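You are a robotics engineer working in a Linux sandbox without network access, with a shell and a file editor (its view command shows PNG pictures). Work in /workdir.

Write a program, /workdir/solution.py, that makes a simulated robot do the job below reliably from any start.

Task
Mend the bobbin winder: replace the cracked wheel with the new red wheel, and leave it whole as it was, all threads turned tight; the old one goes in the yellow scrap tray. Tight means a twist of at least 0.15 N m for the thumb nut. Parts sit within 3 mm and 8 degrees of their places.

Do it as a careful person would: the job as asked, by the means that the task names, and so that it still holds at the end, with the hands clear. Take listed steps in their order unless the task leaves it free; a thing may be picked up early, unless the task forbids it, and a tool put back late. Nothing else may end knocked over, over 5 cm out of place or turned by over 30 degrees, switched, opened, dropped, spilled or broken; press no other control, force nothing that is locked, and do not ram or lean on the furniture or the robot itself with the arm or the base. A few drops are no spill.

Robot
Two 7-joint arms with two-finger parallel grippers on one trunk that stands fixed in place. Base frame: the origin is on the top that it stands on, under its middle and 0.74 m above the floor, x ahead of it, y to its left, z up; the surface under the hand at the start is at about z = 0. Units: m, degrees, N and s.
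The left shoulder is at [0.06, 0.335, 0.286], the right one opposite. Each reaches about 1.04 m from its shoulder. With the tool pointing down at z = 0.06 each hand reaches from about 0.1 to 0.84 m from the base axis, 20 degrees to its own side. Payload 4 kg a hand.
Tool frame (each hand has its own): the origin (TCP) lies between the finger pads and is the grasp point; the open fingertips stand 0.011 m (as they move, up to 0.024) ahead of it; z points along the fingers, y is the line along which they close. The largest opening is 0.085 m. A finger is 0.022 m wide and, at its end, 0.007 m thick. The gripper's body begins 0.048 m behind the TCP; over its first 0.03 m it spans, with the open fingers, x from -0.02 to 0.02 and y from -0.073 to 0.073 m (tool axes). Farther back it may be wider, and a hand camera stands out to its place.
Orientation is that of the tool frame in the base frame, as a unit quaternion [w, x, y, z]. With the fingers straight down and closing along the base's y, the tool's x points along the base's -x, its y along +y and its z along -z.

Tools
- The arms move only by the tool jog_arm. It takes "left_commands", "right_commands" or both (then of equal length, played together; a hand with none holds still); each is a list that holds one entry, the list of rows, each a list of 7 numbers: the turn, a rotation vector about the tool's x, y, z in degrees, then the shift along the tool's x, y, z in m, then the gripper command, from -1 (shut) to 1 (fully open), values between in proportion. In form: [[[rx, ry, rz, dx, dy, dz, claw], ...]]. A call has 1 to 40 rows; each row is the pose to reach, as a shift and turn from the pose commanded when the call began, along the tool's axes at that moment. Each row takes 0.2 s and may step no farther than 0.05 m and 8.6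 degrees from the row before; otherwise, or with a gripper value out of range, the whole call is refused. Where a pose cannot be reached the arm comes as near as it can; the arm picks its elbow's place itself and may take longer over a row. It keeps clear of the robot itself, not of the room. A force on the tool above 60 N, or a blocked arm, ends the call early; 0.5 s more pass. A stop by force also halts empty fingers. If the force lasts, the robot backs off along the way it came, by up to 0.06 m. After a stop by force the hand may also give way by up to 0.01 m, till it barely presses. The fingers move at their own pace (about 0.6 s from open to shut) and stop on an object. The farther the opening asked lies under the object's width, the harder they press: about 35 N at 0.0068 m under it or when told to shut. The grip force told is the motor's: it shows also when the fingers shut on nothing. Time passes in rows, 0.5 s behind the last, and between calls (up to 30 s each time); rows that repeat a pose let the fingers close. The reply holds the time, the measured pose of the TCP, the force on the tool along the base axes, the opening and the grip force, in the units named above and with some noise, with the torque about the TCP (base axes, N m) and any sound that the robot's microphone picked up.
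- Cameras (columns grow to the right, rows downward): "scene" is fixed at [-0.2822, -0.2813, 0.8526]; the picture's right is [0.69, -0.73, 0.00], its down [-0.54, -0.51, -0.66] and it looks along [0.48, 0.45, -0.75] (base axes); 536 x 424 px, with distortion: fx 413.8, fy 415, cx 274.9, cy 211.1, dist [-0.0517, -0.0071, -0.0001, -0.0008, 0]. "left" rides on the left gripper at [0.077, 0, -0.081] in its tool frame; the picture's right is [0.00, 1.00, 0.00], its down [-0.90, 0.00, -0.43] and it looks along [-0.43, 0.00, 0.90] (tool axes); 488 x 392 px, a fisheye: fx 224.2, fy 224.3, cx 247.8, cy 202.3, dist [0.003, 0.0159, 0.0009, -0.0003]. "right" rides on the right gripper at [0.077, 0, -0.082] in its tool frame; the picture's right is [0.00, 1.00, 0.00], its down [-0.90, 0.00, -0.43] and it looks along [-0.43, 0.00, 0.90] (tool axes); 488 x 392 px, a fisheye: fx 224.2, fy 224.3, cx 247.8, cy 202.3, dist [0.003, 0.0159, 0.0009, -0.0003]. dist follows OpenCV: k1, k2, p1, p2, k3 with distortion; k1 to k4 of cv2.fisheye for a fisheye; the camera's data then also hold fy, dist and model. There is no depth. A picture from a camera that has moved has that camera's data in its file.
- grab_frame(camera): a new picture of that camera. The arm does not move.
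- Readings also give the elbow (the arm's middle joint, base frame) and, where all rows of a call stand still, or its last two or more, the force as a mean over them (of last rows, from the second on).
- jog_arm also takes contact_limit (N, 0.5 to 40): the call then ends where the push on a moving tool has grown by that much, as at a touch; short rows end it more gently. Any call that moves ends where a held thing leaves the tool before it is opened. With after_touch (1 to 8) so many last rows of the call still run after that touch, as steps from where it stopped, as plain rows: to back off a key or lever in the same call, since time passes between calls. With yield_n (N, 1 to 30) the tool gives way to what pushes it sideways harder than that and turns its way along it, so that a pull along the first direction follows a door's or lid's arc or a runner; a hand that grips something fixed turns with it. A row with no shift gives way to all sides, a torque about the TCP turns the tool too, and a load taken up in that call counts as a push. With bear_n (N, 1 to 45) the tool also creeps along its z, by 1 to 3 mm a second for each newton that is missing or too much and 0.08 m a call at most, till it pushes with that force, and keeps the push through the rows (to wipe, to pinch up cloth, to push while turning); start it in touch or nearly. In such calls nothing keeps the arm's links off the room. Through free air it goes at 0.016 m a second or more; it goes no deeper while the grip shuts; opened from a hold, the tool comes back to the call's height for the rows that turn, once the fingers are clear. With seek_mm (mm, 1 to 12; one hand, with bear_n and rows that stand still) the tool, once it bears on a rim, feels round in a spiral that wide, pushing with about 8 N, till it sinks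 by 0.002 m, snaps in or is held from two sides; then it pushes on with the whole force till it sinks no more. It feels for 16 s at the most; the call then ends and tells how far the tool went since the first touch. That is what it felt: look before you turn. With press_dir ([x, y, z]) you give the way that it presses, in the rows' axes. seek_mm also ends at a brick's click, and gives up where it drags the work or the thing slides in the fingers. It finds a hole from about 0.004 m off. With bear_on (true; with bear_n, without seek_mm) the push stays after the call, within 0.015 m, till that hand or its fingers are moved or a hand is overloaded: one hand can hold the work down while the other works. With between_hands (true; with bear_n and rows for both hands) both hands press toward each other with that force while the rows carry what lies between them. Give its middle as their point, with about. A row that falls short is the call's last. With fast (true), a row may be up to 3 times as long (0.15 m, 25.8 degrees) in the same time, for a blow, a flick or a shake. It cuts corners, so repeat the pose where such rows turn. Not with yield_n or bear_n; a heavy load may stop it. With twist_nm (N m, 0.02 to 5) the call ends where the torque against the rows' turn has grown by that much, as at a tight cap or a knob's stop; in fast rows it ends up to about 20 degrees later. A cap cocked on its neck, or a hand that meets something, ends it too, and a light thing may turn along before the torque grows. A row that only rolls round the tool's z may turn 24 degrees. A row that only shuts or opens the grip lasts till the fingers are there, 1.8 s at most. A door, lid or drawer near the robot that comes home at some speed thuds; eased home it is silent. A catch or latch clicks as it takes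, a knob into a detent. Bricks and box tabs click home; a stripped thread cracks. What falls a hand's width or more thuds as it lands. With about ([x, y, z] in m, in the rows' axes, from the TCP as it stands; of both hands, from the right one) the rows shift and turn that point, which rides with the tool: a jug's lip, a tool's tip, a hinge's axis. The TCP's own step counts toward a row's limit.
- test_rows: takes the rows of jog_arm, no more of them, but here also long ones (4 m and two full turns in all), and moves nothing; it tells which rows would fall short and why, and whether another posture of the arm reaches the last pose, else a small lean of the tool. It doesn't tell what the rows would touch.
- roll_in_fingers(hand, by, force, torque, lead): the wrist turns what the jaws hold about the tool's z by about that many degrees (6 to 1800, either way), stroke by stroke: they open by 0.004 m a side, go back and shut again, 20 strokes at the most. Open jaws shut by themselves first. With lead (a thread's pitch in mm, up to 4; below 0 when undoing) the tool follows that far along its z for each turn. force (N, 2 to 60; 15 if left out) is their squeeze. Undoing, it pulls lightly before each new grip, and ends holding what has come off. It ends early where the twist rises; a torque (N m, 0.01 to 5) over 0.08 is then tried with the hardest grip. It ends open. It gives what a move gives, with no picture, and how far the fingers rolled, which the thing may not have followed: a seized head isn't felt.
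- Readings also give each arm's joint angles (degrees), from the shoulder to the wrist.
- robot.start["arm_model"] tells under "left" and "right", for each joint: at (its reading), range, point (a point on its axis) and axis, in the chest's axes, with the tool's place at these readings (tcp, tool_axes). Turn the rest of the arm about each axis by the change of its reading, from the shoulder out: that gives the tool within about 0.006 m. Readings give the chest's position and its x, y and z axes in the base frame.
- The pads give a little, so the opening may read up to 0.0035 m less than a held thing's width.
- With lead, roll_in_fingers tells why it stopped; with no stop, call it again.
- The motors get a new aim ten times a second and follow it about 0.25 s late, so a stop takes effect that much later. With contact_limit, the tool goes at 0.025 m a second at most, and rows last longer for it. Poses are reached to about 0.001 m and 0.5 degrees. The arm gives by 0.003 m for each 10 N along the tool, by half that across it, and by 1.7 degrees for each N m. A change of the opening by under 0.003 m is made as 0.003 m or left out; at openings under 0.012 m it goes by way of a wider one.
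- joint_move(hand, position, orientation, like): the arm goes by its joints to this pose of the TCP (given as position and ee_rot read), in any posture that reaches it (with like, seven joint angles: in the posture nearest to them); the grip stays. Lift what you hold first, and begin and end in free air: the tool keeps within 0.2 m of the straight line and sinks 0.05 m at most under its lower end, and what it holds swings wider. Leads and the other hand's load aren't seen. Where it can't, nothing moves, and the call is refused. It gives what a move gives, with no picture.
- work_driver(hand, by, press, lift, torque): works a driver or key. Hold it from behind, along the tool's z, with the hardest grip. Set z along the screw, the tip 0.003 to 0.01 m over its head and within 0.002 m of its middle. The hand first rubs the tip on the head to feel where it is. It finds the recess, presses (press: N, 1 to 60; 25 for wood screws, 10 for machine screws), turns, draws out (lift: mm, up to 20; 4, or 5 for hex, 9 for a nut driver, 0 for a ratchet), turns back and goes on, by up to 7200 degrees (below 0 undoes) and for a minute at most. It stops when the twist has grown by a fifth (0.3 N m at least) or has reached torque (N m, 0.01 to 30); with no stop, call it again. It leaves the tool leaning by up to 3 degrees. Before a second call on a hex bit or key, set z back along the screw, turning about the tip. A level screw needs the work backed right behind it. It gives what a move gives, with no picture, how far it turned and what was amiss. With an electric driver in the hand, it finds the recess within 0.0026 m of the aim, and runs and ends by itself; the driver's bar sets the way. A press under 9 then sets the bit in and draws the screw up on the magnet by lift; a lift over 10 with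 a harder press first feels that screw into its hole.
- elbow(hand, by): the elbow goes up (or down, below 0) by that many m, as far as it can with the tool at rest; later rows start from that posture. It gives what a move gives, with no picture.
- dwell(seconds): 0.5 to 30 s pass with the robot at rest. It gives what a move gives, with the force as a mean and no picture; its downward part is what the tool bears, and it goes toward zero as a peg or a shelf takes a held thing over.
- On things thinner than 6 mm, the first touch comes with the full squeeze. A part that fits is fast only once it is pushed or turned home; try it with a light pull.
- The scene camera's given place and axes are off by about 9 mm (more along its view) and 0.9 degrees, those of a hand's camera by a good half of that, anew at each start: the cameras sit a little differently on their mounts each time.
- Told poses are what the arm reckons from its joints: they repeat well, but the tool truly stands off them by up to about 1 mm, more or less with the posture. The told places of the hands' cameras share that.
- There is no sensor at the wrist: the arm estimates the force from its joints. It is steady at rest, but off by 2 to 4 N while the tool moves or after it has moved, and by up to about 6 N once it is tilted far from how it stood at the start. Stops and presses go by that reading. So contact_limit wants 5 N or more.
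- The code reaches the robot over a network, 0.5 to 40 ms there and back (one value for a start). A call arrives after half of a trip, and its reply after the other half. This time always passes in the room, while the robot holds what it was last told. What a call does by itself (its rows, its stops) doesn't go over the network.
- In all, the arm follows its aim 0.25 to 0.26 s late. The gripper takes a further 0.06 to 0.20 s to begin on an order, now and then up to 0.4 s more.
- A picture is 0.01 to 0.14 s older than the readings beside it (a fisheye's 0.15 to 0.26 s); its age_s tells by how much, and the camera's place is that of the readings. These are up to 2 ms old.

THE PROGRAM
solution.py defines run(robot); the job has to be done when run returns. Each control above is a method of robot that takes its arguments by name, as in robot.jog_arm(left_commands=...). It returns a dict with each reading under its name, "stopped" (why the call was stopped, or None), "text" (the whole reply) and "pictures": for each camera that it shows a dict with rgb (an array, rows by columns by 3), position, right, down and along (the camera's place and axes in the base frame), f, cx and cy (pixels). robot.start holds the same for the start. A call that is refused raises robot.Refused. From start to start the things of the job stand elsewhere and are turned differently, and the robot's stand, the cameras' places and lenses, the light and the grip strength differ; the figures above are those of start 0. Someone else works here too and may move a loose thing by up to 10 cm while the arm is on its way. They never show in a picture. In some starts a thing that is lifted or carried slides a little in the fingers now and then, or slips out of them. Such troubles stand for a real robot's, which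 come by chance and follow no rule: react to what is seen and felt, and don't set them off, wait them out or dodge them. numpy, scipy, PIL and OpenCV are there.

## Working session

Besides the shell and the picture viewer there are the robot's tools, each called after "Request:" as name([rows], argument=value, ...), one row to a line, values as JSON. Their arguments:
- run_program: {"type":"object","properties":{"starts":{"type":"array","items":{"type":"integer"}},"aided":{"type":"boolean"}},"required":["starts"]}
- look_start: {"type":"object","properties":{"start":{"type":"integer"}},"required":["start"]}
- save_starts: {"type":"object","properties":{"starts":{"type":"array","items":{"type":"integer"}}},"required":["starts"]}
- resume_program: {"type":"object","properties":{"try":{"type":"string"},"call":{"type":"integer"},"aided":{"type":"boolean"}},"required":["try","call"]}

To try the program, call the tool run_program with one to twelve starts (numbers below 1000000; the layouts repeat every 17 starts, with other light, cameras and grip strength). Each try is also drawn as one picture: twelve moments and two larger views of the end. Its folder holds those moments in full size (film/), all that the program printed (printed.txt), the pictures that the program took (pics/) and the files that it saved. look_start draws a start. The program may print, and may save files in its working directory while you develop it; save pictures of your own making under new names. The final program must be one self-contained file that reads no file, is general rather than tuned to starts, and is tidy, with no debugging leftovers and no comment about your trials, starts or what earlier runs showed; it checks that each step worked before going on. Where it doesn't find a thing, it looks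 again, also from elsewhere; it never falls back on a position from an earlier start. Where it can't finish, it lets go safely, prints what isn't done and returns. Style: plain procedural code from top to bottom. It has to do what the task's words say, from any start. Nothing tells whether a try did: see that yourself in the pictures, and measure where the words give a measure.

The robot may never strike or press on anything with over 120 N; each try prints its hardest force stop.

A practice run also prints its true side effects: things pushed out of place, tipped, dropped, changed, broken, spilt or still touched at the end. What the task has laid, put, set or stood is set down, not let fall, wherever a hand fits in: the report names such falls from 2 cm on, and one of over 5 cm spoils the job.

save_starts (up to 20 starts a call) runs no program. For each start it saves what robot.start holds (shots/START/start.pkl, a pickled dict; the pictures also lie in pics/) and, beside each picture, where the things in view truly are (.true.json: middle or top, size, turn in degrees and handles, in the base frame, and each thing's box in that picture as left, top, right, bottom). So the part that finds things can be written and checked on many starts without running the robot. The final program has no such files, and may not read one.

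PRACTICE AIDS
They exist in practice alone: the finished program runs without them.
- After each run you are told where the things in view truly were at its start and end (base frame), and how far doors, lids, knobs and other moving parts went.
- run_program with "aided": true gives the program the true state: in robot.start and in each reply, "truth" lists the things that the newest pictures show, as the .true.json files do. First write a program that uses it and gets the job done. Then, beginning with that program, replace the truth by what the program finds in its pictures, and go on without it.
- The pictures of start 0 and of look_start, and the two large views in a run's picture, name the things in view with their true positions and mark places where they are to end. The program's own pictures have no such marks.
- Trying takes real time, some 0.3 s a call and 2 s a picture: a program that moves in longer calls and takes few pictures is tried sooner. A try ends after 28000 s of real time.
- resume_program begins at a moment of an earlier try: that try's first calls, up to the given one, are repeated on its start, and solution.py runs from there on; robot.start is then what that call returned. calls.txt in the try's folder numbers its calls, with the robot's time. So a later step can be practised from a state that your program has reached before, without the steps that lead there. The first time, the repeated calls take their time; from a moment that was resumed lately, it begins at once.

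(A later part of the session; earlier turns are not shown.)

```bash
cd /workdir; ls; cat build.sh; wc -l src/*.py; cat src/s1_head.py src/s2_vision.py
```

```text
body.py
build.sh
cam.py
col.py
dev.py
ev.py
lay.py
lg.sh
lib0.py
mont.py
pics
runs
shots
show.sh
solution.py
src
src_v1
start0
t1.py
t2.py
t3.py
t4.py
t5.py
t6.py
t7.py
t8.py
t9.py
v
#!/bin/bash
cd /workdir/src; cat s1_head.py s2_vision.py s3_motion.py s4_job.py > ../solution.py
[ "$1" = final ] || cat dbg.py >> ../solution.py
cd ..; python3 -c "compile(open('solution.py').read(),'s','exec')" && wc -l solution.py
   91 src/dbg.py
   14 src/s1_head.py
  212 src/s2_vision.py
  342 src/s3_motion.py
  693 src/s4_job.py
 1352 total
"""Mend the bobbin winder: strip it, swap the cracked wheel for the red one, and rebuild it.

Lengths are in metres and angles in degrees, in the base frame. The place of a thing is
(x, y, z of its underside, yaw). The pose of a hand is (x, y, z of the TCP, yaw, pitch): yaw is
the heading of the tool's x axis, and with pitch 0 the fingers point straight down.
"""
import itertools
from types import SimpleNamespace

import cv2
import numpy as np
from scipy.optimize import least_squares
from scipy.spatial.transform import Rotation

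# ---------------------------------------------------------------- plane geometry

def wrap(angle):
    return (angle + 180) % 360 - 180


def heading(angle):
    return np.stack([np.cos(np.radians(angle)), np.sin(np.radians(angle))], -1)


def bearing(vector):
    return np.degrees(np.arctan2(vector[..., 1], vector[..., 0]))


def apart(a, b):
    return float(np.hypot(a[0] - b[0], a[1] - b[1]))


def placed(places, points):
    """Points given in a thing's own frame, in the base frame, for one place or a list of them."""
    x, y, z, yaw = np.moveaxis(np.asarray(places)[..., None, :4], -1, 0)
    c, s = np.cos(np.radians(yaw)), np.sin(np.radians(yaw))
    u, v, w = np.asarray(points, x.dtype).T
    return np.stack([x + c * u - s * v, y + s * u + c * v, z + w], -1)


def grid(*ticks):
    return np.stack(np.meshgrid(*ticks, indexing="ij"), -1).reshape(-1, len(ticks))


# ---------------------------------------------------------------- what the things look like

WOOD, RED, TEAL, YELLOW, PALE, DARK = range(6)


def circle(radius, z, count=16, at=(0, 0)):
    """Rows of point, outward normal and the widest probe that still fits the outline."""
    normals = heading(np.arange(count) * 360 / count)
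    return np.array([[*(at + radius * n), z, *n, 0, 0.7 * radius] for n in normals])


def oblong(half_x, half_y, z, count_x, count_y):
    span = 0.5 * min(half_x, half_y)
    along = lambda half, count: (np.arange(count) + 0.5) * 2 * half / count - half
    return np.array(
        [[x, s * half_y, z, 0, s, 0, span] for x in along(half_x, count_x) for s in (-1, 1)]
        + [[s * half_x, y, z, s, 0, 0, span] for y in along(half_y, count_y) for s in (-1, 1)])


def template(edges, colours, feet=()):
    """Edges are (outline, weight); feet are edges that show only on the side that faces the
    camera; colours are (points, colour, weight)."""
    outlines = [(rows, weight, False) for rows, weight in edges]
    outlines += [(rows, weight, True) for rows, weight in feet]
    rows = np.vstack([rows for rows, _, _ in outlines])
    return SimpleNamespace(
        points=rows[:, :3], normals=rows[:, 3:6], spans=rows[:, 6],
        weights=np.concatenate([np.full(len(r), weight / len(r)) for r, weight, _ in outlines]),
        is_foot=np.concatenate([np.full(len(r), foot) for r, _, foot in outlines]),
        colours=[(points[:, :3], colour, weight) for points, colour, weight in colours],
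        radius=np.hypot(rows[:, 0], rows[:, 1]).max())


def disc(radius, height, bore, chamfer=0.0, colours=(), rings=()):
    edges = [(circle(radius - chamfer, height, 24), 2), (circle(bore, height, 12), 1), *rings]
    return template(edges, colours, feet=[(circle(radius, 0, 24), 1)])


def among_wood(shape, surround):
    """The same template, for a search that also asks for bare table round the thing."""
    return SimpleNamespace(**{**vars(shape), "colours": [*shape.colours, (surround[:, :3], WOOD, 0.3)]})


def leaning(rows, foot):
    """Rows drawn on a flat sheet, stood up at 60 degrees on its edge y = -foot."""
    tilt = Rotation.from_euler("x", 60, degrees=True)
    points = tilt.apply(rows[:, :3] + [0, foot, 0])
    return np.column_stack([points, tilt.apply(rows[:, 3:6]), rows[:, 6]])


HANDLE_AT = (0, -0.0145)
COVER_HOLES = [(-0.09, 0.0038), (-0.029, 0.006), (0.016, 0.0125), (0.043, 0.0045), (0.09, 0.0038)]

BOBBIN = disc(0.0102, 0.011, 0.003)
NUT = disc(0.0132, 0.0145, 0.0024, 0.001)
OLD_WHEEL = disc(0.017, 0.012, 0.003, 0, [(circle(0.014, 0.012), DARK, 0.2)], [(circle(0.011, 0.012), 2)])
NEW_WHEEL = disc(0.017, 0.012, 0.003, 0, [(circle(0.014, 0.012), RED, 0.6)], [(circle(0.011, 0.012), 2)])
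CRANK = template(
    [(circle(0.022, 0.0095, 32), 3), (circle(0.0047, 0.031, 12, HANDLE_AT), 0.7)],
    [(circle(0.015, 0.01), DARK, 0.3), (circle(0.003, 0.031, 6, HANDLE_AT), YELLOW, 0.15)],
    feet=[(circle(0.022, 0, 32), 3)])
COVER = template(
    [(oblong(0.104, 0.022, 0.009, 24, 4), 3)]
    + [(circle(radius, 0.009, 12, (u, 0)), 0.7) for u, radius in COVER_HOLES],
    [(oblong(0.099, 0.017, 0.009, 12, 0), PALE, 0.3)])
WINDER = template(
    [(oblong(0.110, 0.035, 0.012, 8, 0), 1), (oblong(0.104, 0.022, 0.043, 8, 0), 1),
     (circle(0.022, 0.053, 12, (-0.029, 0)), 1.5), (circle(0.0125, 0.043, 8, (0.016, 0)), 0.5)],
    [(oblong(0.105, 0.029, 0.012, 8, 0), TEAL, 0.5), (oblong(0.105, 0.029, 0.012, 8, 0), WOOD, -0.4),
     (oblong(0.1, 0.015, 0.043, 8, 0), PALE, 0.4), (oblong(0.15, 0.065, 0, 6, 2), WOOD, 0.5),
     (circle(0.011, 0.056, 6, (-0.029, 0)), DARK, 0.2)])
TRAY = template(
    [(oblong(0.055, 0.045, 0.025, 6, 5), 1)],
    [(oblong(0.048, 0.038, 0.02, 4, 3), YELLOW, 0.7), (oblong(0.068, 0.058, 0.02, 4, 3), YELLOW, -0.7)])
LEAFLET = template(
    [(leaning(oblong(0.21, 0.148, 0, 10, 7), 0.148), 1)],
    [(leaning(oblong(0.195, 0.133, 0, 8, 6), 0.148), PALE, 0.7),
     (leaning(oblong(0.23, 0.168, 0, 8, 6), 0.148), PALE, -0.7)])


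# ---------------------------------------------------------------- finding things in pictures

def ramp(value, low, high):
    return np.clip((value - low) / (high - low), 0, 1)


def project(view, points):
    """Fisheye pixel columns and rows of base-frame points."""
    rays = (points - view.position).astype(np.float32) @ view.axes.astype(np.float32)
    x, y, z = np.moveaxis(rays, -1, 0)
    side = np.sqrt(x * x + y * y) + np.float32(1e-9)
    angle = np.arctan2(side, z)
    scale = angle * np.polyval(view.lens, angle * angle) / side
    return view.cx + view.fx * scale * x, view.cy + view.fy * scale * y


def sample(view, image, points, outside=0.0):
    columns, rows = project(view, points)
    return cv2.remap(image, columns, rows, cv2.INTER_LINEAR, borderValue=(outside,) * 4)


def remounted(position, axes, mount):
    """A camera's place and axes, corrected by a shift and a turn in its own frame."""
    return position + axes @ mount[:3], axes @ Rotation.from_rotvec(mount[3:]).as_matrix()


def make_view(picture, mount):
    """A hand camera's picture with its pose and maps of the colours, told apart from the wood's."""
    told = (np.array(picture["position"]),
            np.column_stack([picture["right"], picture["down"], picture["along"]]))
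    view = SimpleNamespace(
        told=told, lens=np.float32([*picture["dist"][::-1], 1]), fx=float(picture["f"]),
        fy=float(picture["fy"]), cx=float(picture["cx"]), cy=float(picture["cy"]))
    view.position, view.axes = remounted(*told, mount)
    rgb = cv2.GaussianBlur(np.float32(picture["rgb"]), (0, 0), 0.7)
    view.shades = np.log(rgb + 25)
    red, green, blue = np.moveaxis(np.log(rgb + 12), -1, 0)
    tints = np.dstack([red - green, green - blue, green])
    ticks = np.linspace(-0.2, 0.2, 25)
    below = sample(view, tints, (grid(ticks, ticks, [0]) + [*view.position[:2], 0])[None])[0]
    woody = np.all((below > [0.08, 0.28, 4.1]) & (below < [0.6, 1.1, 5.6]), axis=1)
    wood = np.median(below[woody], axis=0) if woody.sum() > 20 else [0.25, 0.45, 4.8]
    redder, yellower, lighter = np.moveaxis(tints - np.float32(wood), -1, 0)
    view.colours = {
        WOOD: ramp(abs(redder), 0.18, 0.1) * ramp(abs(yellower - 0.04), 0.26, 0.17)
        * ramp(lighter, -1.3, -1.0),
        RED: ramp(redder, 0.15, 0.35),
        TEAL: ramp(redder, -0.22, -0.35),
        YELLOW: ramp(yellower, 0.12, 0.3),
        PALE: ramp(yellower, -0.1, -0.2) * ramp(lighter, -0.6, -0.3),
        DARK: ramp(lighter, -0.4, -0.9)}
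    return view


def rate(view, shape, places, slack):
    """How well the picture shows the thing at each of the places, give or take the slack."""
    pixel = np.linalg.norm(view.position - places[:, :3].mean(axis=0)) / view.fx
    probes = shape.normals * np.minimum(max(0.6 * slack, pixel), shape.spans)[:, None]
    inner, outer = placed(places, shape.points - probes), placed(places, shape.points + probes)
    step = sample(view, view.shades, inner, np.nan) - sample(view, view.shades, outer, np.nan)
    contrast = np.nan_to_num(np.sqrt(np.einsum("ijk,ijk->ij", step, step)))
    facing = np.einsum("ijk,ijk->ij", outer - inner, view.position - outer) > 0
    weights = shape.weights * (facing | ~shape.is_foot)
    score = (weights * contrast / (contrast + 0.3)).sum(axis=1) / weights.sum(axis=1)
    for points, colour, weight in shape.colours:
        score += weight * sample(view, view.colours[colour], placed(places, points)).mean(axis=1)
    return score


def rate_all(views, shape, places, slack):
    batches = np.array_split(np.float32(places), len(places) // 4000 + 1)
    return np.concatenate([np.mean([rate(view, shape, batch, slack) for view in views], axis=0)
                           for batch in batches])


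def locate(views, shape, guess, reach, step, allowed=None):
    """The best place within reach (x, y, z, yaw) of the guess, and its score.

    The best few places of a grid, `step` apart, each climb uphill in ever finer steps.
    """
    guess, reach = np.array(guess, float), np.array(reach, float)
    steps = np.array([step, step, step, np.degrees(step / shape.radius)]) * (reach > 0)
    counts = [int(np.ceil(r / s)) if s else 0 for r, s in zip(reach, steps)]
    places = guess + grid(*[np.linspace(-r, r, 2 * n + 1) for r, n in zip(reach, counts)])
    if allowed:
        places = places[allowed(places)]
    if not len(places):
        return guess, 0.0
    places = places[np.argsort(-rate_all(views, shape, places, step))[:3000]]
    best = []
    while len(places) and len(best) < 24:
        best.append(places[0])
        places = places[np.any(abs(places - places[0]) > 1.5 * steps, axis=1)]
    best, moves = np.array(best), grid(*[(0, -1, 1) if s else (0,) for s in steps])
    for shrink in np.repeat(0.5 ** np.arange(1, 6), 2):
        trials = best[:, None] + moves * steps * shrink
        scores = rate_all(views, shape, trials.reshape(-1, 4), step * shrink).reshape(len(best), -1)
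        scores -= np.any(abs(trials - guess) > reach + steps, axis=-1)
        keep = np.argsort(-scores.max(axis=1))[:max(3, len(best) * 3 // 4)]
        best = trials[keep, scores[keep].argmax(axis=1)]
    return best[0], float(scores.max())
```

```bash
cd /workdir; cat src/s3_motion.py
```

```text
# ---------------------------------------------------------------- the parts

def part(shape, seen, width, height, seat, engages, length=0.0, grip=0, turns=0):
    """A part's template and the score at which it counts as seen; its width in the jaws and its
    height; its seat (along the winder, height) and how far it slides onto its pin there; the yaw
    of its grip against the winder's; and how far round its yaw has to be looked for."""
    half = width / 2
    rim = oblong(length / 2, half, 0, 9, 2) if length else circle(half, 0, 8)
    around = oblong(length / 2 + 0.01, half + 0.012, 0, 9, 1) if length else circle(1.3 * half + 0.008, 0)
    return SimpleNamespace(
        shape=shape, loose=among_wood(shape, around), seen=seen, rim=rim[:, :3], width=width,
        height=height, seat=seat, engages=engages, length=length, grip=grip, turns=turns)


PARTS = {
    "bobbin": part(BOBBIN, 0.3, 0.020, 0.012, (0.043, 0.044), 0.013),
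    "crank": part(CRANK, 0.6, 0.040, 0.032, (-0.029, 0.044), 0.010, grip=90, turns=180),
    "first nut": part(NUT, 0.3, 0.026, 0.015, (-0.090, 0.043), 0.009),
    "second nut": part(NUT, 0.3, 0.026, 0.015, (0.090, 0.043), 0.009),
    "cover": part(COVER, 0.45, 0.044, 0.009, (0.0, 0.034), 0.023, length=0.208, turns=180),
    "cracked wheel": part(OLD_WHEEL, 0.45, 0.034, 0.012, (0.016, 0.014), 0.012),
    "red wheel": part(NEW_WHEEL, 0.6, 0.034, 0.012, (0.016, 0.014), 0.012)}
NUTS = ("first nut", "second nut")
TRAY_FLOOR = 0.004
THREAD_PITCH = 0.001
THREAD_LENGTH = 0.006


class Setback(Exception):
    """A step has gone wrong and may be tried again."""


class Stuck(Exception):
    """The job cannot go on."""


# ---------------------------------------------------------------- room to move

SHOULDERS = {"left": np.array([0.06, 0.333, 0.286]), "right": np.array([0.06, -0.333, 0.286])}
UPPER_ARM, FOREARM, WRIST_TO_TCP = 0.42, 0.314, 0.31
WIDE_OPEN = 0.085
HIGH = 0.37


def block(place, x, y, half_x, half_y, rounding, top):
    return [*placed(place, [[x, y, 0]])[0, :2], place[3], half_x, half_y, rounding, place[2] + top]


def blocks_of(name, place):
    """A thing as upright boxes with rounded corners."""
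    if name == "winder":
        pins = [(-0.09, 0.008, 0.034), (0.09, 0.008, 0.034), (-0.09, 0.003, 0.052), (0.09, 0.003, 0.052),
                (-0.029, 0.028, 0.026), (-0.029, 0.005, 0.054), (0.043, 0.009, 0.026), (0.043, 0.003, 0.057)]
        return [block(place, 0, 0, 0.11, 0.035, 0, 0.012), block(place, 0, 0, 0.127, 0.008, 0, 0.006),
                *[block(place, u, 0, 0, 0, radius, top) for u, radius, top in pins]]
    if name == "tray":
        return [block(place, 0, 0, 0.055, 0.045, 0, TRAY_FLOOR),
                *[block(place, s * 0.0535, 0, 0.0015, 0.045, 0, 0.025) for s in (-1, 1)],
                *[block(place, 0, s * 0.0435, 0.055, 0.0015, 0, 0.025) for s in (-1, 1)]]
    if name == "leaflet":
        return [block(place, 0, (0.2 + front) / 2, 0.215, (0.2 - front) / 2, 0, min(0.27, 1.73 * front + 0.03))
                for front in np.arange(0, 0.15, 0.02)]
    thing = PARTS[name]
    if thing.length:
        return [block(place, 0, 0, thing.length / 2, thing.width / 2, 0, thing.height)]
    return [block(place, 0, 0, 0, 0, thing.width / 2, thing.height)]


def obstacles(job, skip=()):
    robot = [[*shoulder[:2], 0, 0, 0, 0.055, 0.7] for shoulder in SHOULDERS.values()]
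    mast = [[-0.005, 0, 0, 0, 0, 0.05, 0.9]]
    return np.array(robot + mast + [row for name, place in job.places.items() if name not in skip
                                    for row in blocks_of(name, place)])


def beside(points, blocks):
    """Level distance of each point from each block; below zero inside."""
    x, y = points[..., None, 0] - blocks[:, 0], points[..., None, 1] - blocks[:, 1]
    c, s = heading(blocks[:, 2]).T
    u, v = abs(c * x + s * y) - blocks[:, 3], abs(c * y - s * x) - blocks[:, 4]
    return np.hypot(np.maximum(u, 0), np.maximum(v, 0)) + np.minimum(np.maximum(u, v), 0) - blocks[:, 5]


def surface_under(points, blocks):
    return np.max(np.where(beside(points, blocks) < 0, blocks[:, 6], 0), axis=-1)


def tool_axes(poses):
    (cy, sy), (cp, sp) = np.moveaxis(heading(poses[..., 3]), -1, 0), np.moveaxis(heading(poses[..., 4]), -1, 0)
    x, z = np.stack([cp * cy, cp * sy, sp], -1), np.stack([sp * cy, sp * sy, -cp], -1)
    return np.stack([x, np.cross(z, x), z], -1)


def tips_ahead(opening):
    return np.interp(opening, [0.026, 0.044, 0.06, WIDE_OPEN], [0.0242, 0.0224, 0.0195, 0.0112])


def hand_balls(arm, opening):
    """The hand and its load as balls (x, y, z, radius) in the tool frame."""
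    half, tip = opening / 2, tips_ahead(opening)
    finger = [(0.007, half + 0.004, tip - 0.004, 0.004), (-0.007, half + 0.004, tip - 0.004, 0.004),
              (0, half + 0.005, tip - 0.02, 0.011), (0, half + 0.012, tip - 0.045, 0.018),
              (0, 0.046, -0.065, 0.028)]
    balls = [(x, s * y, z, radius) for x, y, z, radius in finger for s in (-1, 1)]
    balls += [(0.08, 0, -0.09, 0.028)] + [(0, 0, z, 0.047) for z in (-0.11, -0.17, -0.24, -0.31)]
    if arm.load:
        rim = placed([0.0, 0, 0, arm.load.turn], PARTS[arm.load.name].rim) * [1, -1, -1]
        balls += [(*point, 0) for point in rim + arm.load.offset - [0, 0, 0.005]]
    return np.array(balls)


def clearance(poses, balls, blocks):
    gaps = []
    for batch in np.array_split(poses, len(poses) // 500 + 1):
        points = batch[:, None, :3] + balls[:, :3] @ tool_axes(batch).transpose(0, 2, 1)
        side, over = beside(points, blocks), points[..., 2:] - blocks[:, 6]
        gap = np.where((side > 0) & (over > 0), np.hypot(side, over), np.maximum(side, over))
        gaps.append((gap.min(axis=2) - balls[:, 3]).min(axis=1))
    return np.concatenate(gaps)


def wrists(arm, poses):
    return poses[..., :3] - WRIST_TO_TCP * tool_axes(poses)[..., 2] - arm.shoulder


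def wrist_turn(arm, poses):
    """The hand's yaw against the line from its shoulder: about the angle of the last joint."""
    return wrap(poses[..., 3] - bearing(wrists(arm, poses)))


def in_reach(arm, poses):
    """Whether the arm can take the poses without leaning its upper arm backward."""
    wrist = wrists(arm, poses)
    span = np.linalg.norm(wrist, axis=-1)
    bend = np.arccos(np.clip((UPPER_ARM ** 2 + span ** 2 - FOREARM ** 2) / (2 * UPPER_ARM * span), -1, 1))
    rise = np.degrees(np.arcsin(wrist[..., 2] / span) + bend)
    return (span > 0.25) & (span < 0.722) & (rise < 88) & (abs(wrist_turn(arm, poses)) < 160)


# ---------------------------------------------------------------- moving a hand

def make_arm(robot, name):
    arm = SimpleNamespace(robot=robot, name=name, shoulder=SHOULDERS[name], opening=WIDE_OPEN,
                          load=None, mount=np.zeros(6), calibrated=False)
    take_reading(arm, robot.start, 1)
    return arm


def take_reading(arm, reply, trust):
    """Note the measured pose, and draw the reckoned commanded pose that much toward it."""
    w, x, y, z = reply[arm.name + "_ee_rot"]
    arm.position, arm.rotation = np.array(reply[arm.name + "_position"]), Rotation.from_quat([x, y, z, w])
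    arm.width = reply[arm.name + "_gripper_width"]
    if trust == 1:
        arm.aim = arm.position, arm.rotation
    elif trust:
        shift, turn = arm.position - arm.aim[0], (arm.rotation * arm.aim[1].inv()).as_rotvec()
        trust = 1 if np.linalg.norm(shift) > 0.0018 or np.linalg.norm(turn) > 0.02 else trust
        arm.aim = arm.aim[0] + trust * shift, Rotation.from_rotvec(trust * turn) * arm.aim[1]


def pose_of(position, rotation):
    axes = rotation.as_matrix()
    return np.array([*position, bearing(axes[:, 1]) + 90, np.degrees(np.arcsin(axes[2, 0]))])


def measured(arm):
    return pose_of(arm.position, arm.rotation)


def raised(pose, by):
    return pose + np.array([0, 0, by, 0, 0])


def at_height(pose, z):
    return np.array([pose[0], pose[1], z, pose[3], pose[4]])


def hover(poses):
    """The poses from which the hand looks down and then descends to the given ones."""
    above = np.array(poses)
    above[..., 2] = np.maximum(0.09, above[..., 2] + 0.05)
    return above


def path(arm, corners, step=0.03, turn=8.0):
    """Rows' poses through the corners, turning the wrist the way that its joint allows."""
    corners = np.array(corners)
    corners[:, 3] = bearing(wrists(arm, corners)) + wrist_turn(arm, corners)
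    poses = []
    for start, end in zip(corners, corners[1:]):
        change = end - start
        count = np.ceil(max(np.linalg.norm(change[:3]) / step, np.linalg.norm(change[3:]) / turn, 1e-6))
        poses += [start + change * (i + 1) / count for i in range(int(count))]
    return np.array(poses)


def rows_for(arm, poses, opening):
    position, rotation = arm.aim
    turns = (rotation.inv() * Rotation.from_matrix(tool_axes(poses))).as_rotvec(degrees=True)
    shifts = rotation.inv().apply(poses[:, :3] - position)
    return np.column_stack([turns, shifts, np.full(len(poses), 2 * opening / WIDE_OPEN - 1)]).tolist()


def jog(arm, rows, trust, **options):
    reply = arm.robot.jog_arm(**{arm.name + "_commands": [rows]}, **options)
    position, rotation = arm.aim
    arm.aim = position + rotation.apply(rows[-1][3:6]), rotation * Rotation.from_rotvec(rows[-1][:3], degrees=True)
    cut_short = reply["stopped"] or "out of reach" in reply["text"] or "bear_n" in options
    take_reading(arm, reply, 1 if cut_short else trust)
    return reply["stopped"]


def still_rows(arm, count):
    return [[0.0] * 6 + [2 * arm.opening / WIDE_OPEN - 1]] * count


def follow(job, arm, poses, opening=None, free=True, **options):
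    """Set the grip, then run through the poses. Tells why the arm stopped early, if it did."""
    lead, stopped = 0, None
    if opening is not None and opening != arm.opening:
        arm.opening, lead = opening, 1
    while (len(poses) or lead) and not stopped:
        batch, poses = poses[:40 - lead], poses[40 - lead:]
        rows = still_rows(arm, lead) + (rows_for(arm, batch, arm.opening) if len(batch) else [])
        stopped, lead = jog(arm, rows, 0.4 if free else 0, **options), 0
        check_load(job, arm)
    return stopped


def astray(job, name, what):
    """Note that a part may now lie anywhere near its last place, and give the setback for it."""
    job.threaded.pop(name, None)
    job.seated.discard(name)
    job.fallen.add(name)
    return Setback(f"the {name} {what}")


def check_load(job, arm):
    if arm.load and arm.width < PARTS[arm.load.name].width - 0.006:
        name, place = arm.load.name, load_place(arm)
        place[2] = surface_under(place[:2], obstacles(job))
        job.places[name], arm.load = place, None
        raise astray(job, name, "slipped out of the fingers")


def load_place(arm):
    return np.array([*(arm.position + arm.rotation.apply(arm.load.offset)), measured(arm)[3] + arm.load.turn])


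def grip(job, arm, opening):
    follow(job, arm, [], opening, free=False)


def move(job, arm, corners, opening=None, step=0.03):
    """Go through the corners in free air and come to rest at the last."""
    poses = path(arm, [pose_of(*arm.aim), *corners, corners[-1]], step)
    if follow(job, arm, poses, opening) or np.linalg.norm(arm.position - corners[-1][:3]) > 0.008:
        raise Setback(f"the {arm.name} hand did not get where it was sent")


def feel(job, arm, corner, end, limit, slow=0.0015):
    """Go to the corner and, slowly, on to the end, but stop at a touch. Tells if it touched."""
    poses = np.vstack([path(arm, [pose_of(*arm.aim), corner], 0.005), path(arm, [corner, end], slow)])
    return bool(follow(job, arm, poses, free=False, contact_limit=limit))


def routes(arm, start, goal):
    """Ways from one pose to another, the plainest first."""
    yield [goal]
    middle = (start + goal) / 2
    detours = [None] + [middle[:2] + far * heading(way) for far in (0.07, 0.15) for way in range(0, 360, 45)]
    lowest = max(start[2], goal[2])
    for z in [lowest] + [z for z in (0.125, 0.15, 0.2, HIGH - 0.03) if z > lowest]:
        up, down = at_height(start, z), at_height(goal, z)
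        for detour in detours:
            vias = [] if detour is None else [np.array([*detour, *end[2:]]) for end in (up, down)]
            yield [up, *vias, down, goal]
        yield [up, np.array([*up[:3], *down[3:]]), down, goal]
        yield [up, np.array([*down[:3], *up[3:]]), down, goal]


def find_route(job, arm, goal, opening):
    start, blocks = pose_of(*arm.aim), obstacles(job)
    balls = hand_balls(arm, PARTS[arm.load.name].width if arm.load else opening)
    needed = min(0.015, clearance(np.array([start, goal]), balls, blocks).min() - 0.002)
    for corners in routes(arm, start, goal):
        poses = path(arm, [start, *corners], 0.012)
        reached = in_reach(arm, poses)
        if reached[np.argmax(reached):].all() and clearance(poses, balls, blocks).min() >= needed:
            return corners
    return None


def travel(job, arm, goal, opening=None):
    corners = find_route(job, arm, goal, arm.opening if opening is None else opening)
    if corners is None:
        raise Setback(f"there is no clear way for the {arm.name} hand")
    move(job, arm, corners, opening, 0.022 if arm.load else 0.035)


def robot_agrees(arm, corners):
    poses = path(arm, [pose_of(*arm.aim), *corners], 0.2, 45)
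    reply = arm.robot.test_rows(**{arm.name + "_commands": [rows_for(arm, poses, arm.opening)]})
    return "every row is in reach" in reply["text"]


def choose(job, arm, poses, costs, opening, skip=(), least=0.0, above=hover):
    """The cheapest of the poses that has room and that the arm can get to from above, or None."""
    usable = in_reach(arm, poses) & in_reach(arm, above(poses))
    poses, costs = poses[usable], (costs + np.zeros(len(usable)))[usable]
    if not len(poses):
        return None
    balls, blocks = hand_balls(arm, opening), obstacles(job, skip)
    body = balls[balls[:, 3] > 0.015]
    room = np.minimum(clearance(poses, balls, blocks), clearance(above(poses), balls, blocks))
    costs = (costs - 60 * np.minimum(room, 0.012) - 40 * np.minimum(clearance(poses, body, blocks), 0.03)
             + (wrist_turn(arm, poses) / 130) ** 2 + abs(poses[:, 4]) / 15)
    poses = poses[room >= least][np.argsort(costs[room >= least])]
    for _ in range(30):
        if not len(poses):
            break
        best = poses[0]
        corners = find_route(job, arm, above(best), opening)
        if corners is not None and robot_agrees(arm, [*corners, best]):
            return best
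        poses = poses[(np.hypot(*(poses[:, :2] - best[:2]).T) > 0.03) | (poses[:, 4] != best[4])
                      | (abs(wrap(poses[:, 3] - best[3])) > 20)]
    return None


def rise(job, arm):
    """Go straight up until the hand and its load are over everything on the table."""
    here = pose_of(*arm.aim)
    if here[2] < 0.115:
        follow(job, arm, path(arm, [here, at_height(here, 0.12)], 0.01))


def go_home(job, arm):
    rise(job, arm)
    travel(job, arm, arm.home)
```

```bash
cd /workdir; sed -n 1,330p src/s4_job.py
```

```text
# ---------------------------------------------------------------- getting to know the table

OUTLOOKS = [(0.27, 0.15), (0.38, 0.03), (0.2, 0.08)]
MAP_CORNER, MAP_CELL, MAP_SIZE = np.array([-0.2, -0.7]), 0.004, (225, 350)


def look(arm):
    return make_view(arm.robot.grab_frame(camera=arm.name)["pictures"][arm.name], arm.mount)


def look_round(job, arm, outlook):
    """Three pictures from high over the table, across from the arm's shoulder."""
    side = -np.sign(arm.shoulder[1])
    spot = np.array([outlook[0], side * outlook[1]])
    views = []
    for turn in (80, 0, -80):
        travel(job, arm, np.array([*spot, HIGH, bearing(spot - arm.shoulder[:2]) + side * turn, 0]))
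        views.append(look(arm))
    return views


def survey(job):
    """Find the winder and the leaflet that stands near it."""
    for outlook in OUTLOOKS:
        views = look_round(job, job.worker, outlook)
        winder, score = locate(views, WINDER, (0.3, 0, 0, 0), (0.3, 0.6, 0, 180), 0.018)
        if score > 1.25:
            leaflet, score = locate(views, LEAFLET, winder, (0.4, 0.4, 0, 90), 0.03)
            job.places["winder"] = winder
            if score > 0.6:
                job.places["leaflet"] = leaflet
            return views
    raise Stuck("the winder was not found")


def seat_of(winder, name):
    along, z = PARTS[name].seat
    return np.array([*placed(winder, [[along, 0, z]])[0], winder[3]])


def fit_mount(views, winder):
    """The hand camera's error and the winder's place that best explain where its parts show."""
    fit = np.array([0, 0, 0, 0, 0, 0, winder[0], winder[1], np.radians(winder[3])])
    winder_of = lambda fit: np.array([fit[6], fit[7], 0, np.degrees(fit[8])])

    def misfit(fit):
        misses = []
        for view, name, ray in sightings:
            position, axes = remounted(*view.told, fit[:6])
            seat, ray = seat_of(winder_of(fit), name), axes @ ray
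            drop = seat[2] + 0.012 - position[2]
            misses.append((position + ray * drop / ray[2])[:2] - seat[:2])
        return np.concatenate([*misses, fit[:6] * [0.02, 0.02, 0.01, 0.01, 0.01, 0.01]])

    for reach in (0.004, 0.004, 0.002):
        sightings = []
        for view in views:
            view.position, view.axes = remounted(*view.told, fit[:6])
            seen = winder_of(fit)
            if not fit[:6].any():
                seen = locate([view], WINDER, seen, (0.03, 0.03, 0.03, 5), 0.006)[0]
            for name in ("bobbin", "crank", *NUTS):
                place, score = locate([view], PARTS[name].shape, seat_of(seen, name), (reach, reach, 0, 0), 0.002)
                if score > PARTS[name].seen:
                    sightings.append((view, name, (place[:3] + [0, 0, 0.012] - view.position) @ view.axes))
        result = least_squares(misfit, fit, loss="cauchy", f_scale=0.0005)
        fit = result.x
    if np.sum(np.hypot(*result.fun[:-6].reshape(-1, 2).T) < 0.0008) < 8:
        raise Setback("the winder's parts were not seen well enough")
    return fit[:6], winder_of(fit)


def calibrate(job):
    """Look at the winder from close by, with the wrist turned every way."""
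    arm, winder = job.worker, job.places["winder"]
    lengthwise = winder[3] + 180 * (abs(wrist_turn(arm, np.array([*winder, 0]))) > 90)
    side = np.sign(wrist_turn(arm, measured(arm))) or 1
    views = []
    for along, turn in ((-0.05, 90 * side), (0.05, 90 * side), (0, 0), (0.02, -90 * side)):
        changes = np.arange(-60, 61, 15)
        poses = np.array([[*placed(winder, [[along, 0, 0.125]])[0], lengthwise + turn + change, 0]
                          for change in changes])
        pose = choose(job, arm, poses, abs(changes) / 15, WIDE_OPEN, least=0.005, above=np.array)
        if pose is not None:
            travel(job, arm, pose, WIDE_OPEN)
            views.append(look(arm))
    arm.mount, job.places["winder"] = fit_mount(views, winder)
    arm.calibrated = True


def map_bare_table(views):
    """For each cell of the table's plane, how far it is to the nearest that is not bare wood."""
    cells = grid(range(MAP_SIZE[0]), range(MAP_SIZE[1])) * MAP_CELL + MAP_CORNER
    cells = np.pad(cells, ((0, 0), (0, 1))).reshape(*MAP_SIZE, 3)
    wood = [cv2.medianBlur(sample(view, view.colours[WOOD], cells), 3) > 0.5 for view in views]
    return MAP_CELL * cv2.distanceTransform(np.uint8(np.any(wood, axis=0)), cv2.DIST_L2, 5)


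def bare_room(job, points):
    cells = np.clip(np.round((points[..., :2] - MAP_CORNER) / MAP_CELL).astype(int), 0, np.array(MAP_SIZE) - 1)
    return job.bare[cells[..., 0], cells[..., 1]]


def search(job, view, name, around, reach):
    """The best sighting of a thing within reach of a place, and by how much it counts as seen."""
    blocks = obstacles(job, [name])
    if name == "tray":
        place, score = locate([view], TRAY, (*around[:2], 0, 0), (reach, reach, 0, 90), 0.014)
        return place, score - 0.72
    thing, best = PARTS[name], (around, -1.0)
    levels = {0.0, TRAY_FLOOR} if name == "cracked wheel" else {0.0}
    if name in job.fallen:
        levels |= {TRAY_FLOOR, 0.012, 0.026, 0.043}
    step = thing.width / 6 if reach < 0.2 else thing.width / 5
    for level in levels:
        place, score = locate(
            [view], thing.shape if level else thing.loose, (*around[:2], level, 0), (reach, reach, 0, thing.turns),
            step, lambda places: abs(surface_under(places[:, :2], blocks) - level) < 0.002)
        best = max(best, (place, score - thing.seen - (0.08 if level else 0.38)), key=lambda found: found[1])
    return best


def sight(view, name, place, reach):
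    """Like search, for a part that should be very near the place and at its height."""
    thing = PARTS[name]
    turn = thing.turns and np.degrees(reach / thing.shape.radius)
    place, score = locate([view], thing.shape, place, (reach, reach, 0, turn), 0.002)
    return place, score - thing.seen


def look_elsewhere(job, arm, name):
    """Look for a thing from all round where it was last, then from high over the whole table."""
    last = job.places.get(name, job.places["winder"])
    for way in (0, 120, 240):
        poses = grid([0], [0], [0.14, 0.18, 0.22], np.arange(0, 360, 15), [-25, 0, 25])
        poses[:, :2] = last[:2] + 0.06 * heading(way) - 0.04 * heading(poses[:, 3])
        pose = choose(job, arm, poses, abs(wrap(poses[:, 3] - way)) / 60 + 10 * poses[:, 2], arm.opening,
                      least=0.015, above=np.array)
        if pose is not None:
            travel(job, arm, pose)
            place, margin = search(job, look(arm), name, last, 0.19)
            if margin > 0:
                return place
    for outlook in OUTLOOKS:
        sightings = [search(job, view, name, last, 0.45) for view in look_round(job, arm, outlook)]
        place, margin = max(sightings, key=lambda found: found[1])
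        if margin > 0:
            return place
    raise Stuck(f"the {name} was not found")


def find(job, arm, name):
    """Look for a thing from over its last place. Tells whether it is still there, or nearly."""
    last, view = job.places[name], look(arm)
    place, margin = search(job, view, name, last, 0.14)
    if name in PARTS:
        guesses = [last, job.seats[name]] if name in job.fallen else [last]
        for guess in guesses:
            near, near_margin = sight(view, name, guess, 0.008)
            if near_margin > max(0, margin - 0.05):
                place, margin = near, near_margin + 0.05
    if margin <= 0:
        job.places[name] = look_elsewhere(job, arm, name)
        return False
    turned = name in ("cover", "tray") and abs(wrap(2 * (place[3] - last[3]))) > 12
    stayed = np.linalg.norm(place[:3] - last[:3]) < 0.012 and not turned
    if arm.calibrated or not stayed:
        job.places[name] = place
    return stayed


def check_hold(arm):
    """Measure in a picture where the load sits between the fingers."""
    view, load, thing = look(arm), arm.load, PARTS[arm.load.name]
    upright = arm.rotation.as_matrix() * [1, -1, -1]
    view.position, view.axes = (view.position - arm.position) @ upright, upright.T @ view.axes
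    guess = np.array([*(load.offset * [1, -1, -1]), load.turn])
    turn = 2 if thing.length else thing.turns and 15
    place, score = locate([view], thing.shape, guess, (0.009, 0.0005, 0, turn), 0.001)
    lower, lower_score = locate([view], thing.shape, guess - [0, 0, 0.003, 0], (0.009, 0.0005, 0.003, turn), 0.0015)
    if lower_score > score + 0.06:
        place, score = lower, lower_score
    if score > 0.6 * thing.seen:
        load.offset, load.turn = place[:3] * [1, -1, -1], place[3]


# ---------------------------------------------------------------- picking up and setting down

ALL_YAWS = np.arange(0, 360, 15)
ALL_PITCHES = (0, -8, 8, -16, 16, -24, 24, -32, 32)
TIP_GAP = 0.0025


def use(job, arm):
    """Only one hand at a time is over the table."""
    if job.active is not arm:
        go_home(job, job.active)
        job.active = arm


def grip_poses(place, width, yaws, pitches):
    """Poses with the fingertips just over the underside of a part."""
    poses = grid([place[0]], [place[1]], [place[2] + TIP_GAP], yaws, pitches)
    lean = np.sin(np.radians(poses[:, 4]))
    poses[:, :2] += 0.008 * lean[:, None] * heading(poses[:, 3])
    poses[:, 2] += 0.009 * abs(lean)
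    poses[:, :3] -= tips_ahead(width) * tool_axes(poses)[..., 2]
    return poses


def carrying(load, places, yaws, pitches):
    """Poses that bring a load to each of the places."""
    poses = np.array([[*place[:3], yaw, pitch] for place in places for yaw in yaws for pitch in pitches])
    poses[:, :3] -= tool_axes(poses) @ load.offset
    return poses


def plan_grip(job, arm, name, pitches, opening):
    thing, place, costs = PARTS[name], job.places[name], 0
    if name in job.seated:
        yaws, pitches = ALL_YAWS if name in NUTS else place[3] + thing.grip + np.array([0, 180]), [0]
    elif thing.turns:
        yaws = place[3] - job.turns[name] + (np.array([0, 180]) if thing.length else ALL_YAWS)
    else:
        yaws = ALL_YAWS
    poses = grip_poses(place, thing.width, yaws, pitches)
    if thing.turns and name not in job.seated:
        costs = abs(wrap(poses[:, 3] - yaws[0])) / 15
    return choose(job, arm, poses, costs, opening, [name], least=-0.002)


def pick(job, arm, name, pitches):
    """Take a part up, unscrewing it if need be. Tells False if this hand cannot get at it."""
    use(job, arm)
    thing = PARTS[name]
    opening = thing.width + (0.012 if name in NUTS else 0.016 if arm.calibrated else 0.024)
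    for _ in range(5):
        pose, planned = plan_grip(job, arm, name, pitches, opening), job.places[name]
        if pose is None:
            return False
        travel(job, arm, hover(pose), opening)
        if name in job.seated or find(job, arm, name):
            break
    else:
        raise Setback(f"the {name} did not show twice in the same place")
    place = job.places[name]
    yaw = pose[3] + (wrap(2 * (place[3] - planned[3])) / 2 if thing.length else 0)
    pose = grip_poses(place, thing.width, [yaw], [pose[4]])[0]
    move(job, arm, [raised(pose, 0.025)])
    for _ in range(2):
        if arm.position[2] > pose[2] + 0.003:
            feel(job, arm, at_height(pose, min(arm.position[2], pose[2] + 0.003)), pose, 8)
    if arm.position[2] < pose[2] + 0.003:
        grip(job, arm, 0)
    if arm.opening or abs(arm.width - thing.width) > 0.004:
        grip(job, arm, opening)
        if name in job.threaded:
            raise Setback(f"the fingers did not close on the {name}")
        raise astray(job, name, "was not between the fingers")
    if name in job.threaded:
        unscrew(job, arm, name, pose)
        return True
    hold(job, arm, name, place, pose[4])
    if name in job.seated:
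        job.turns[name] = arm.load.turn
        if feel(job, arm, pose, raised(pose, thing.engages + 0.003), 16, 0.003):
            feel(job, arm, pose, pose, 8)
            let_go(job, arm, opening, place)
            raise Setback(f"the {name} did not come off")
        job.seated.discard(name)
    move(job, arm, [hover(pose)], step=0.012)
    return True


def hold(job, arm, name, place, pitch):
    """Note that the hand now has the part that was at the place, centred by the jaws."""
    offset = arm.rotation.inv().apply(place[:3] - arm.position) * [1, 0, 1]
    turn = wrap(place[3] - measured(arm)[3])
    turn = 180 * round(turn / 180) if PARTS[name].length else turn
    arm.load = SimpleNamespace(name=name, offset=offset, turn=turn, pitch=pitch)
    job.fallen.discard(name)
    del job.places[name]


def let_go(job, arm, opening, place):
    job.places[arm.load.name], arm.load = place, None
    grip(job, arm, opening)


def take(job, name, arms):
    for arm in arms:
        if pick(job, arm, name, ALL_PITCHES):
            return
    raise Stuck(f"neither hand can reach the {name}")


def set_down(job, arm, pose, floor, play):
    """Lower the load at the pose until it rests on something, and let go of it."""
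    name = arm.load.name
    move(job, arm, [raised(pose, 0.035)])
    for _ in range(3):
        touched = feel(job, arm, at_height(pose, min(arm.position[2], pose[2] + 0.008)), raised(pose, -0.008), 6)
        if arm.position[2] < pose[2] + 0.009:
            break
    place = load_place(arm)
    if not touched or arm.position[2] > pose[2] + 0.009:
        job.taken += blocks_of(name, place)
        raise Setback(f"there was no footing for the {name}")
    place[2] = floor
    let_go(job, arm, PARTS[name].width + play, place)
    move(job, arm, [hover(pose)], step=0.015)


def handy(arm, places, pitches):
    """Whether a hand can grip at each of the places, with some reach to spare."""
    outward = bearing(places[:, :2] - arm.shoulder[:2])
    poses = np.zeros((len(pitches), 2, len(places), 5))
    poses[..., :2] = places[:, :2] + np.array([-0.01, 0.01])[:, None, None] * heading(outward)
    poses[..., 2], poses[..., 3], poses[..., 4] = 0.026, outward, np.array(pitches)[:, None, None]
    return (in_reach(arm, poses) & in_reach(arm, hover(poses))).all(axis=1).any(axis=0)


def parking_pose(job, arm, load, near, taker):
    """A pose for setting a load down on bare table, near a place and in the taker's reach."""
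    thing, winder = PARTS[load.name], job.places["winder"]
    ticks = np.arange(-0.36, 0.361, 0.015)
    places = grid(winder[0] + ticks, winder[1] + ticks, [0], winder[3] + (ALL_YAWS if thing.length else np.zeros(1)))
    places = places[bare_room(job, places) > thing.width / 2 + 0.015]
    rims = placed(places, thing.rim)
    blocks = np.vstack([obstacles(job), *job.taken, *job.reserved])
```

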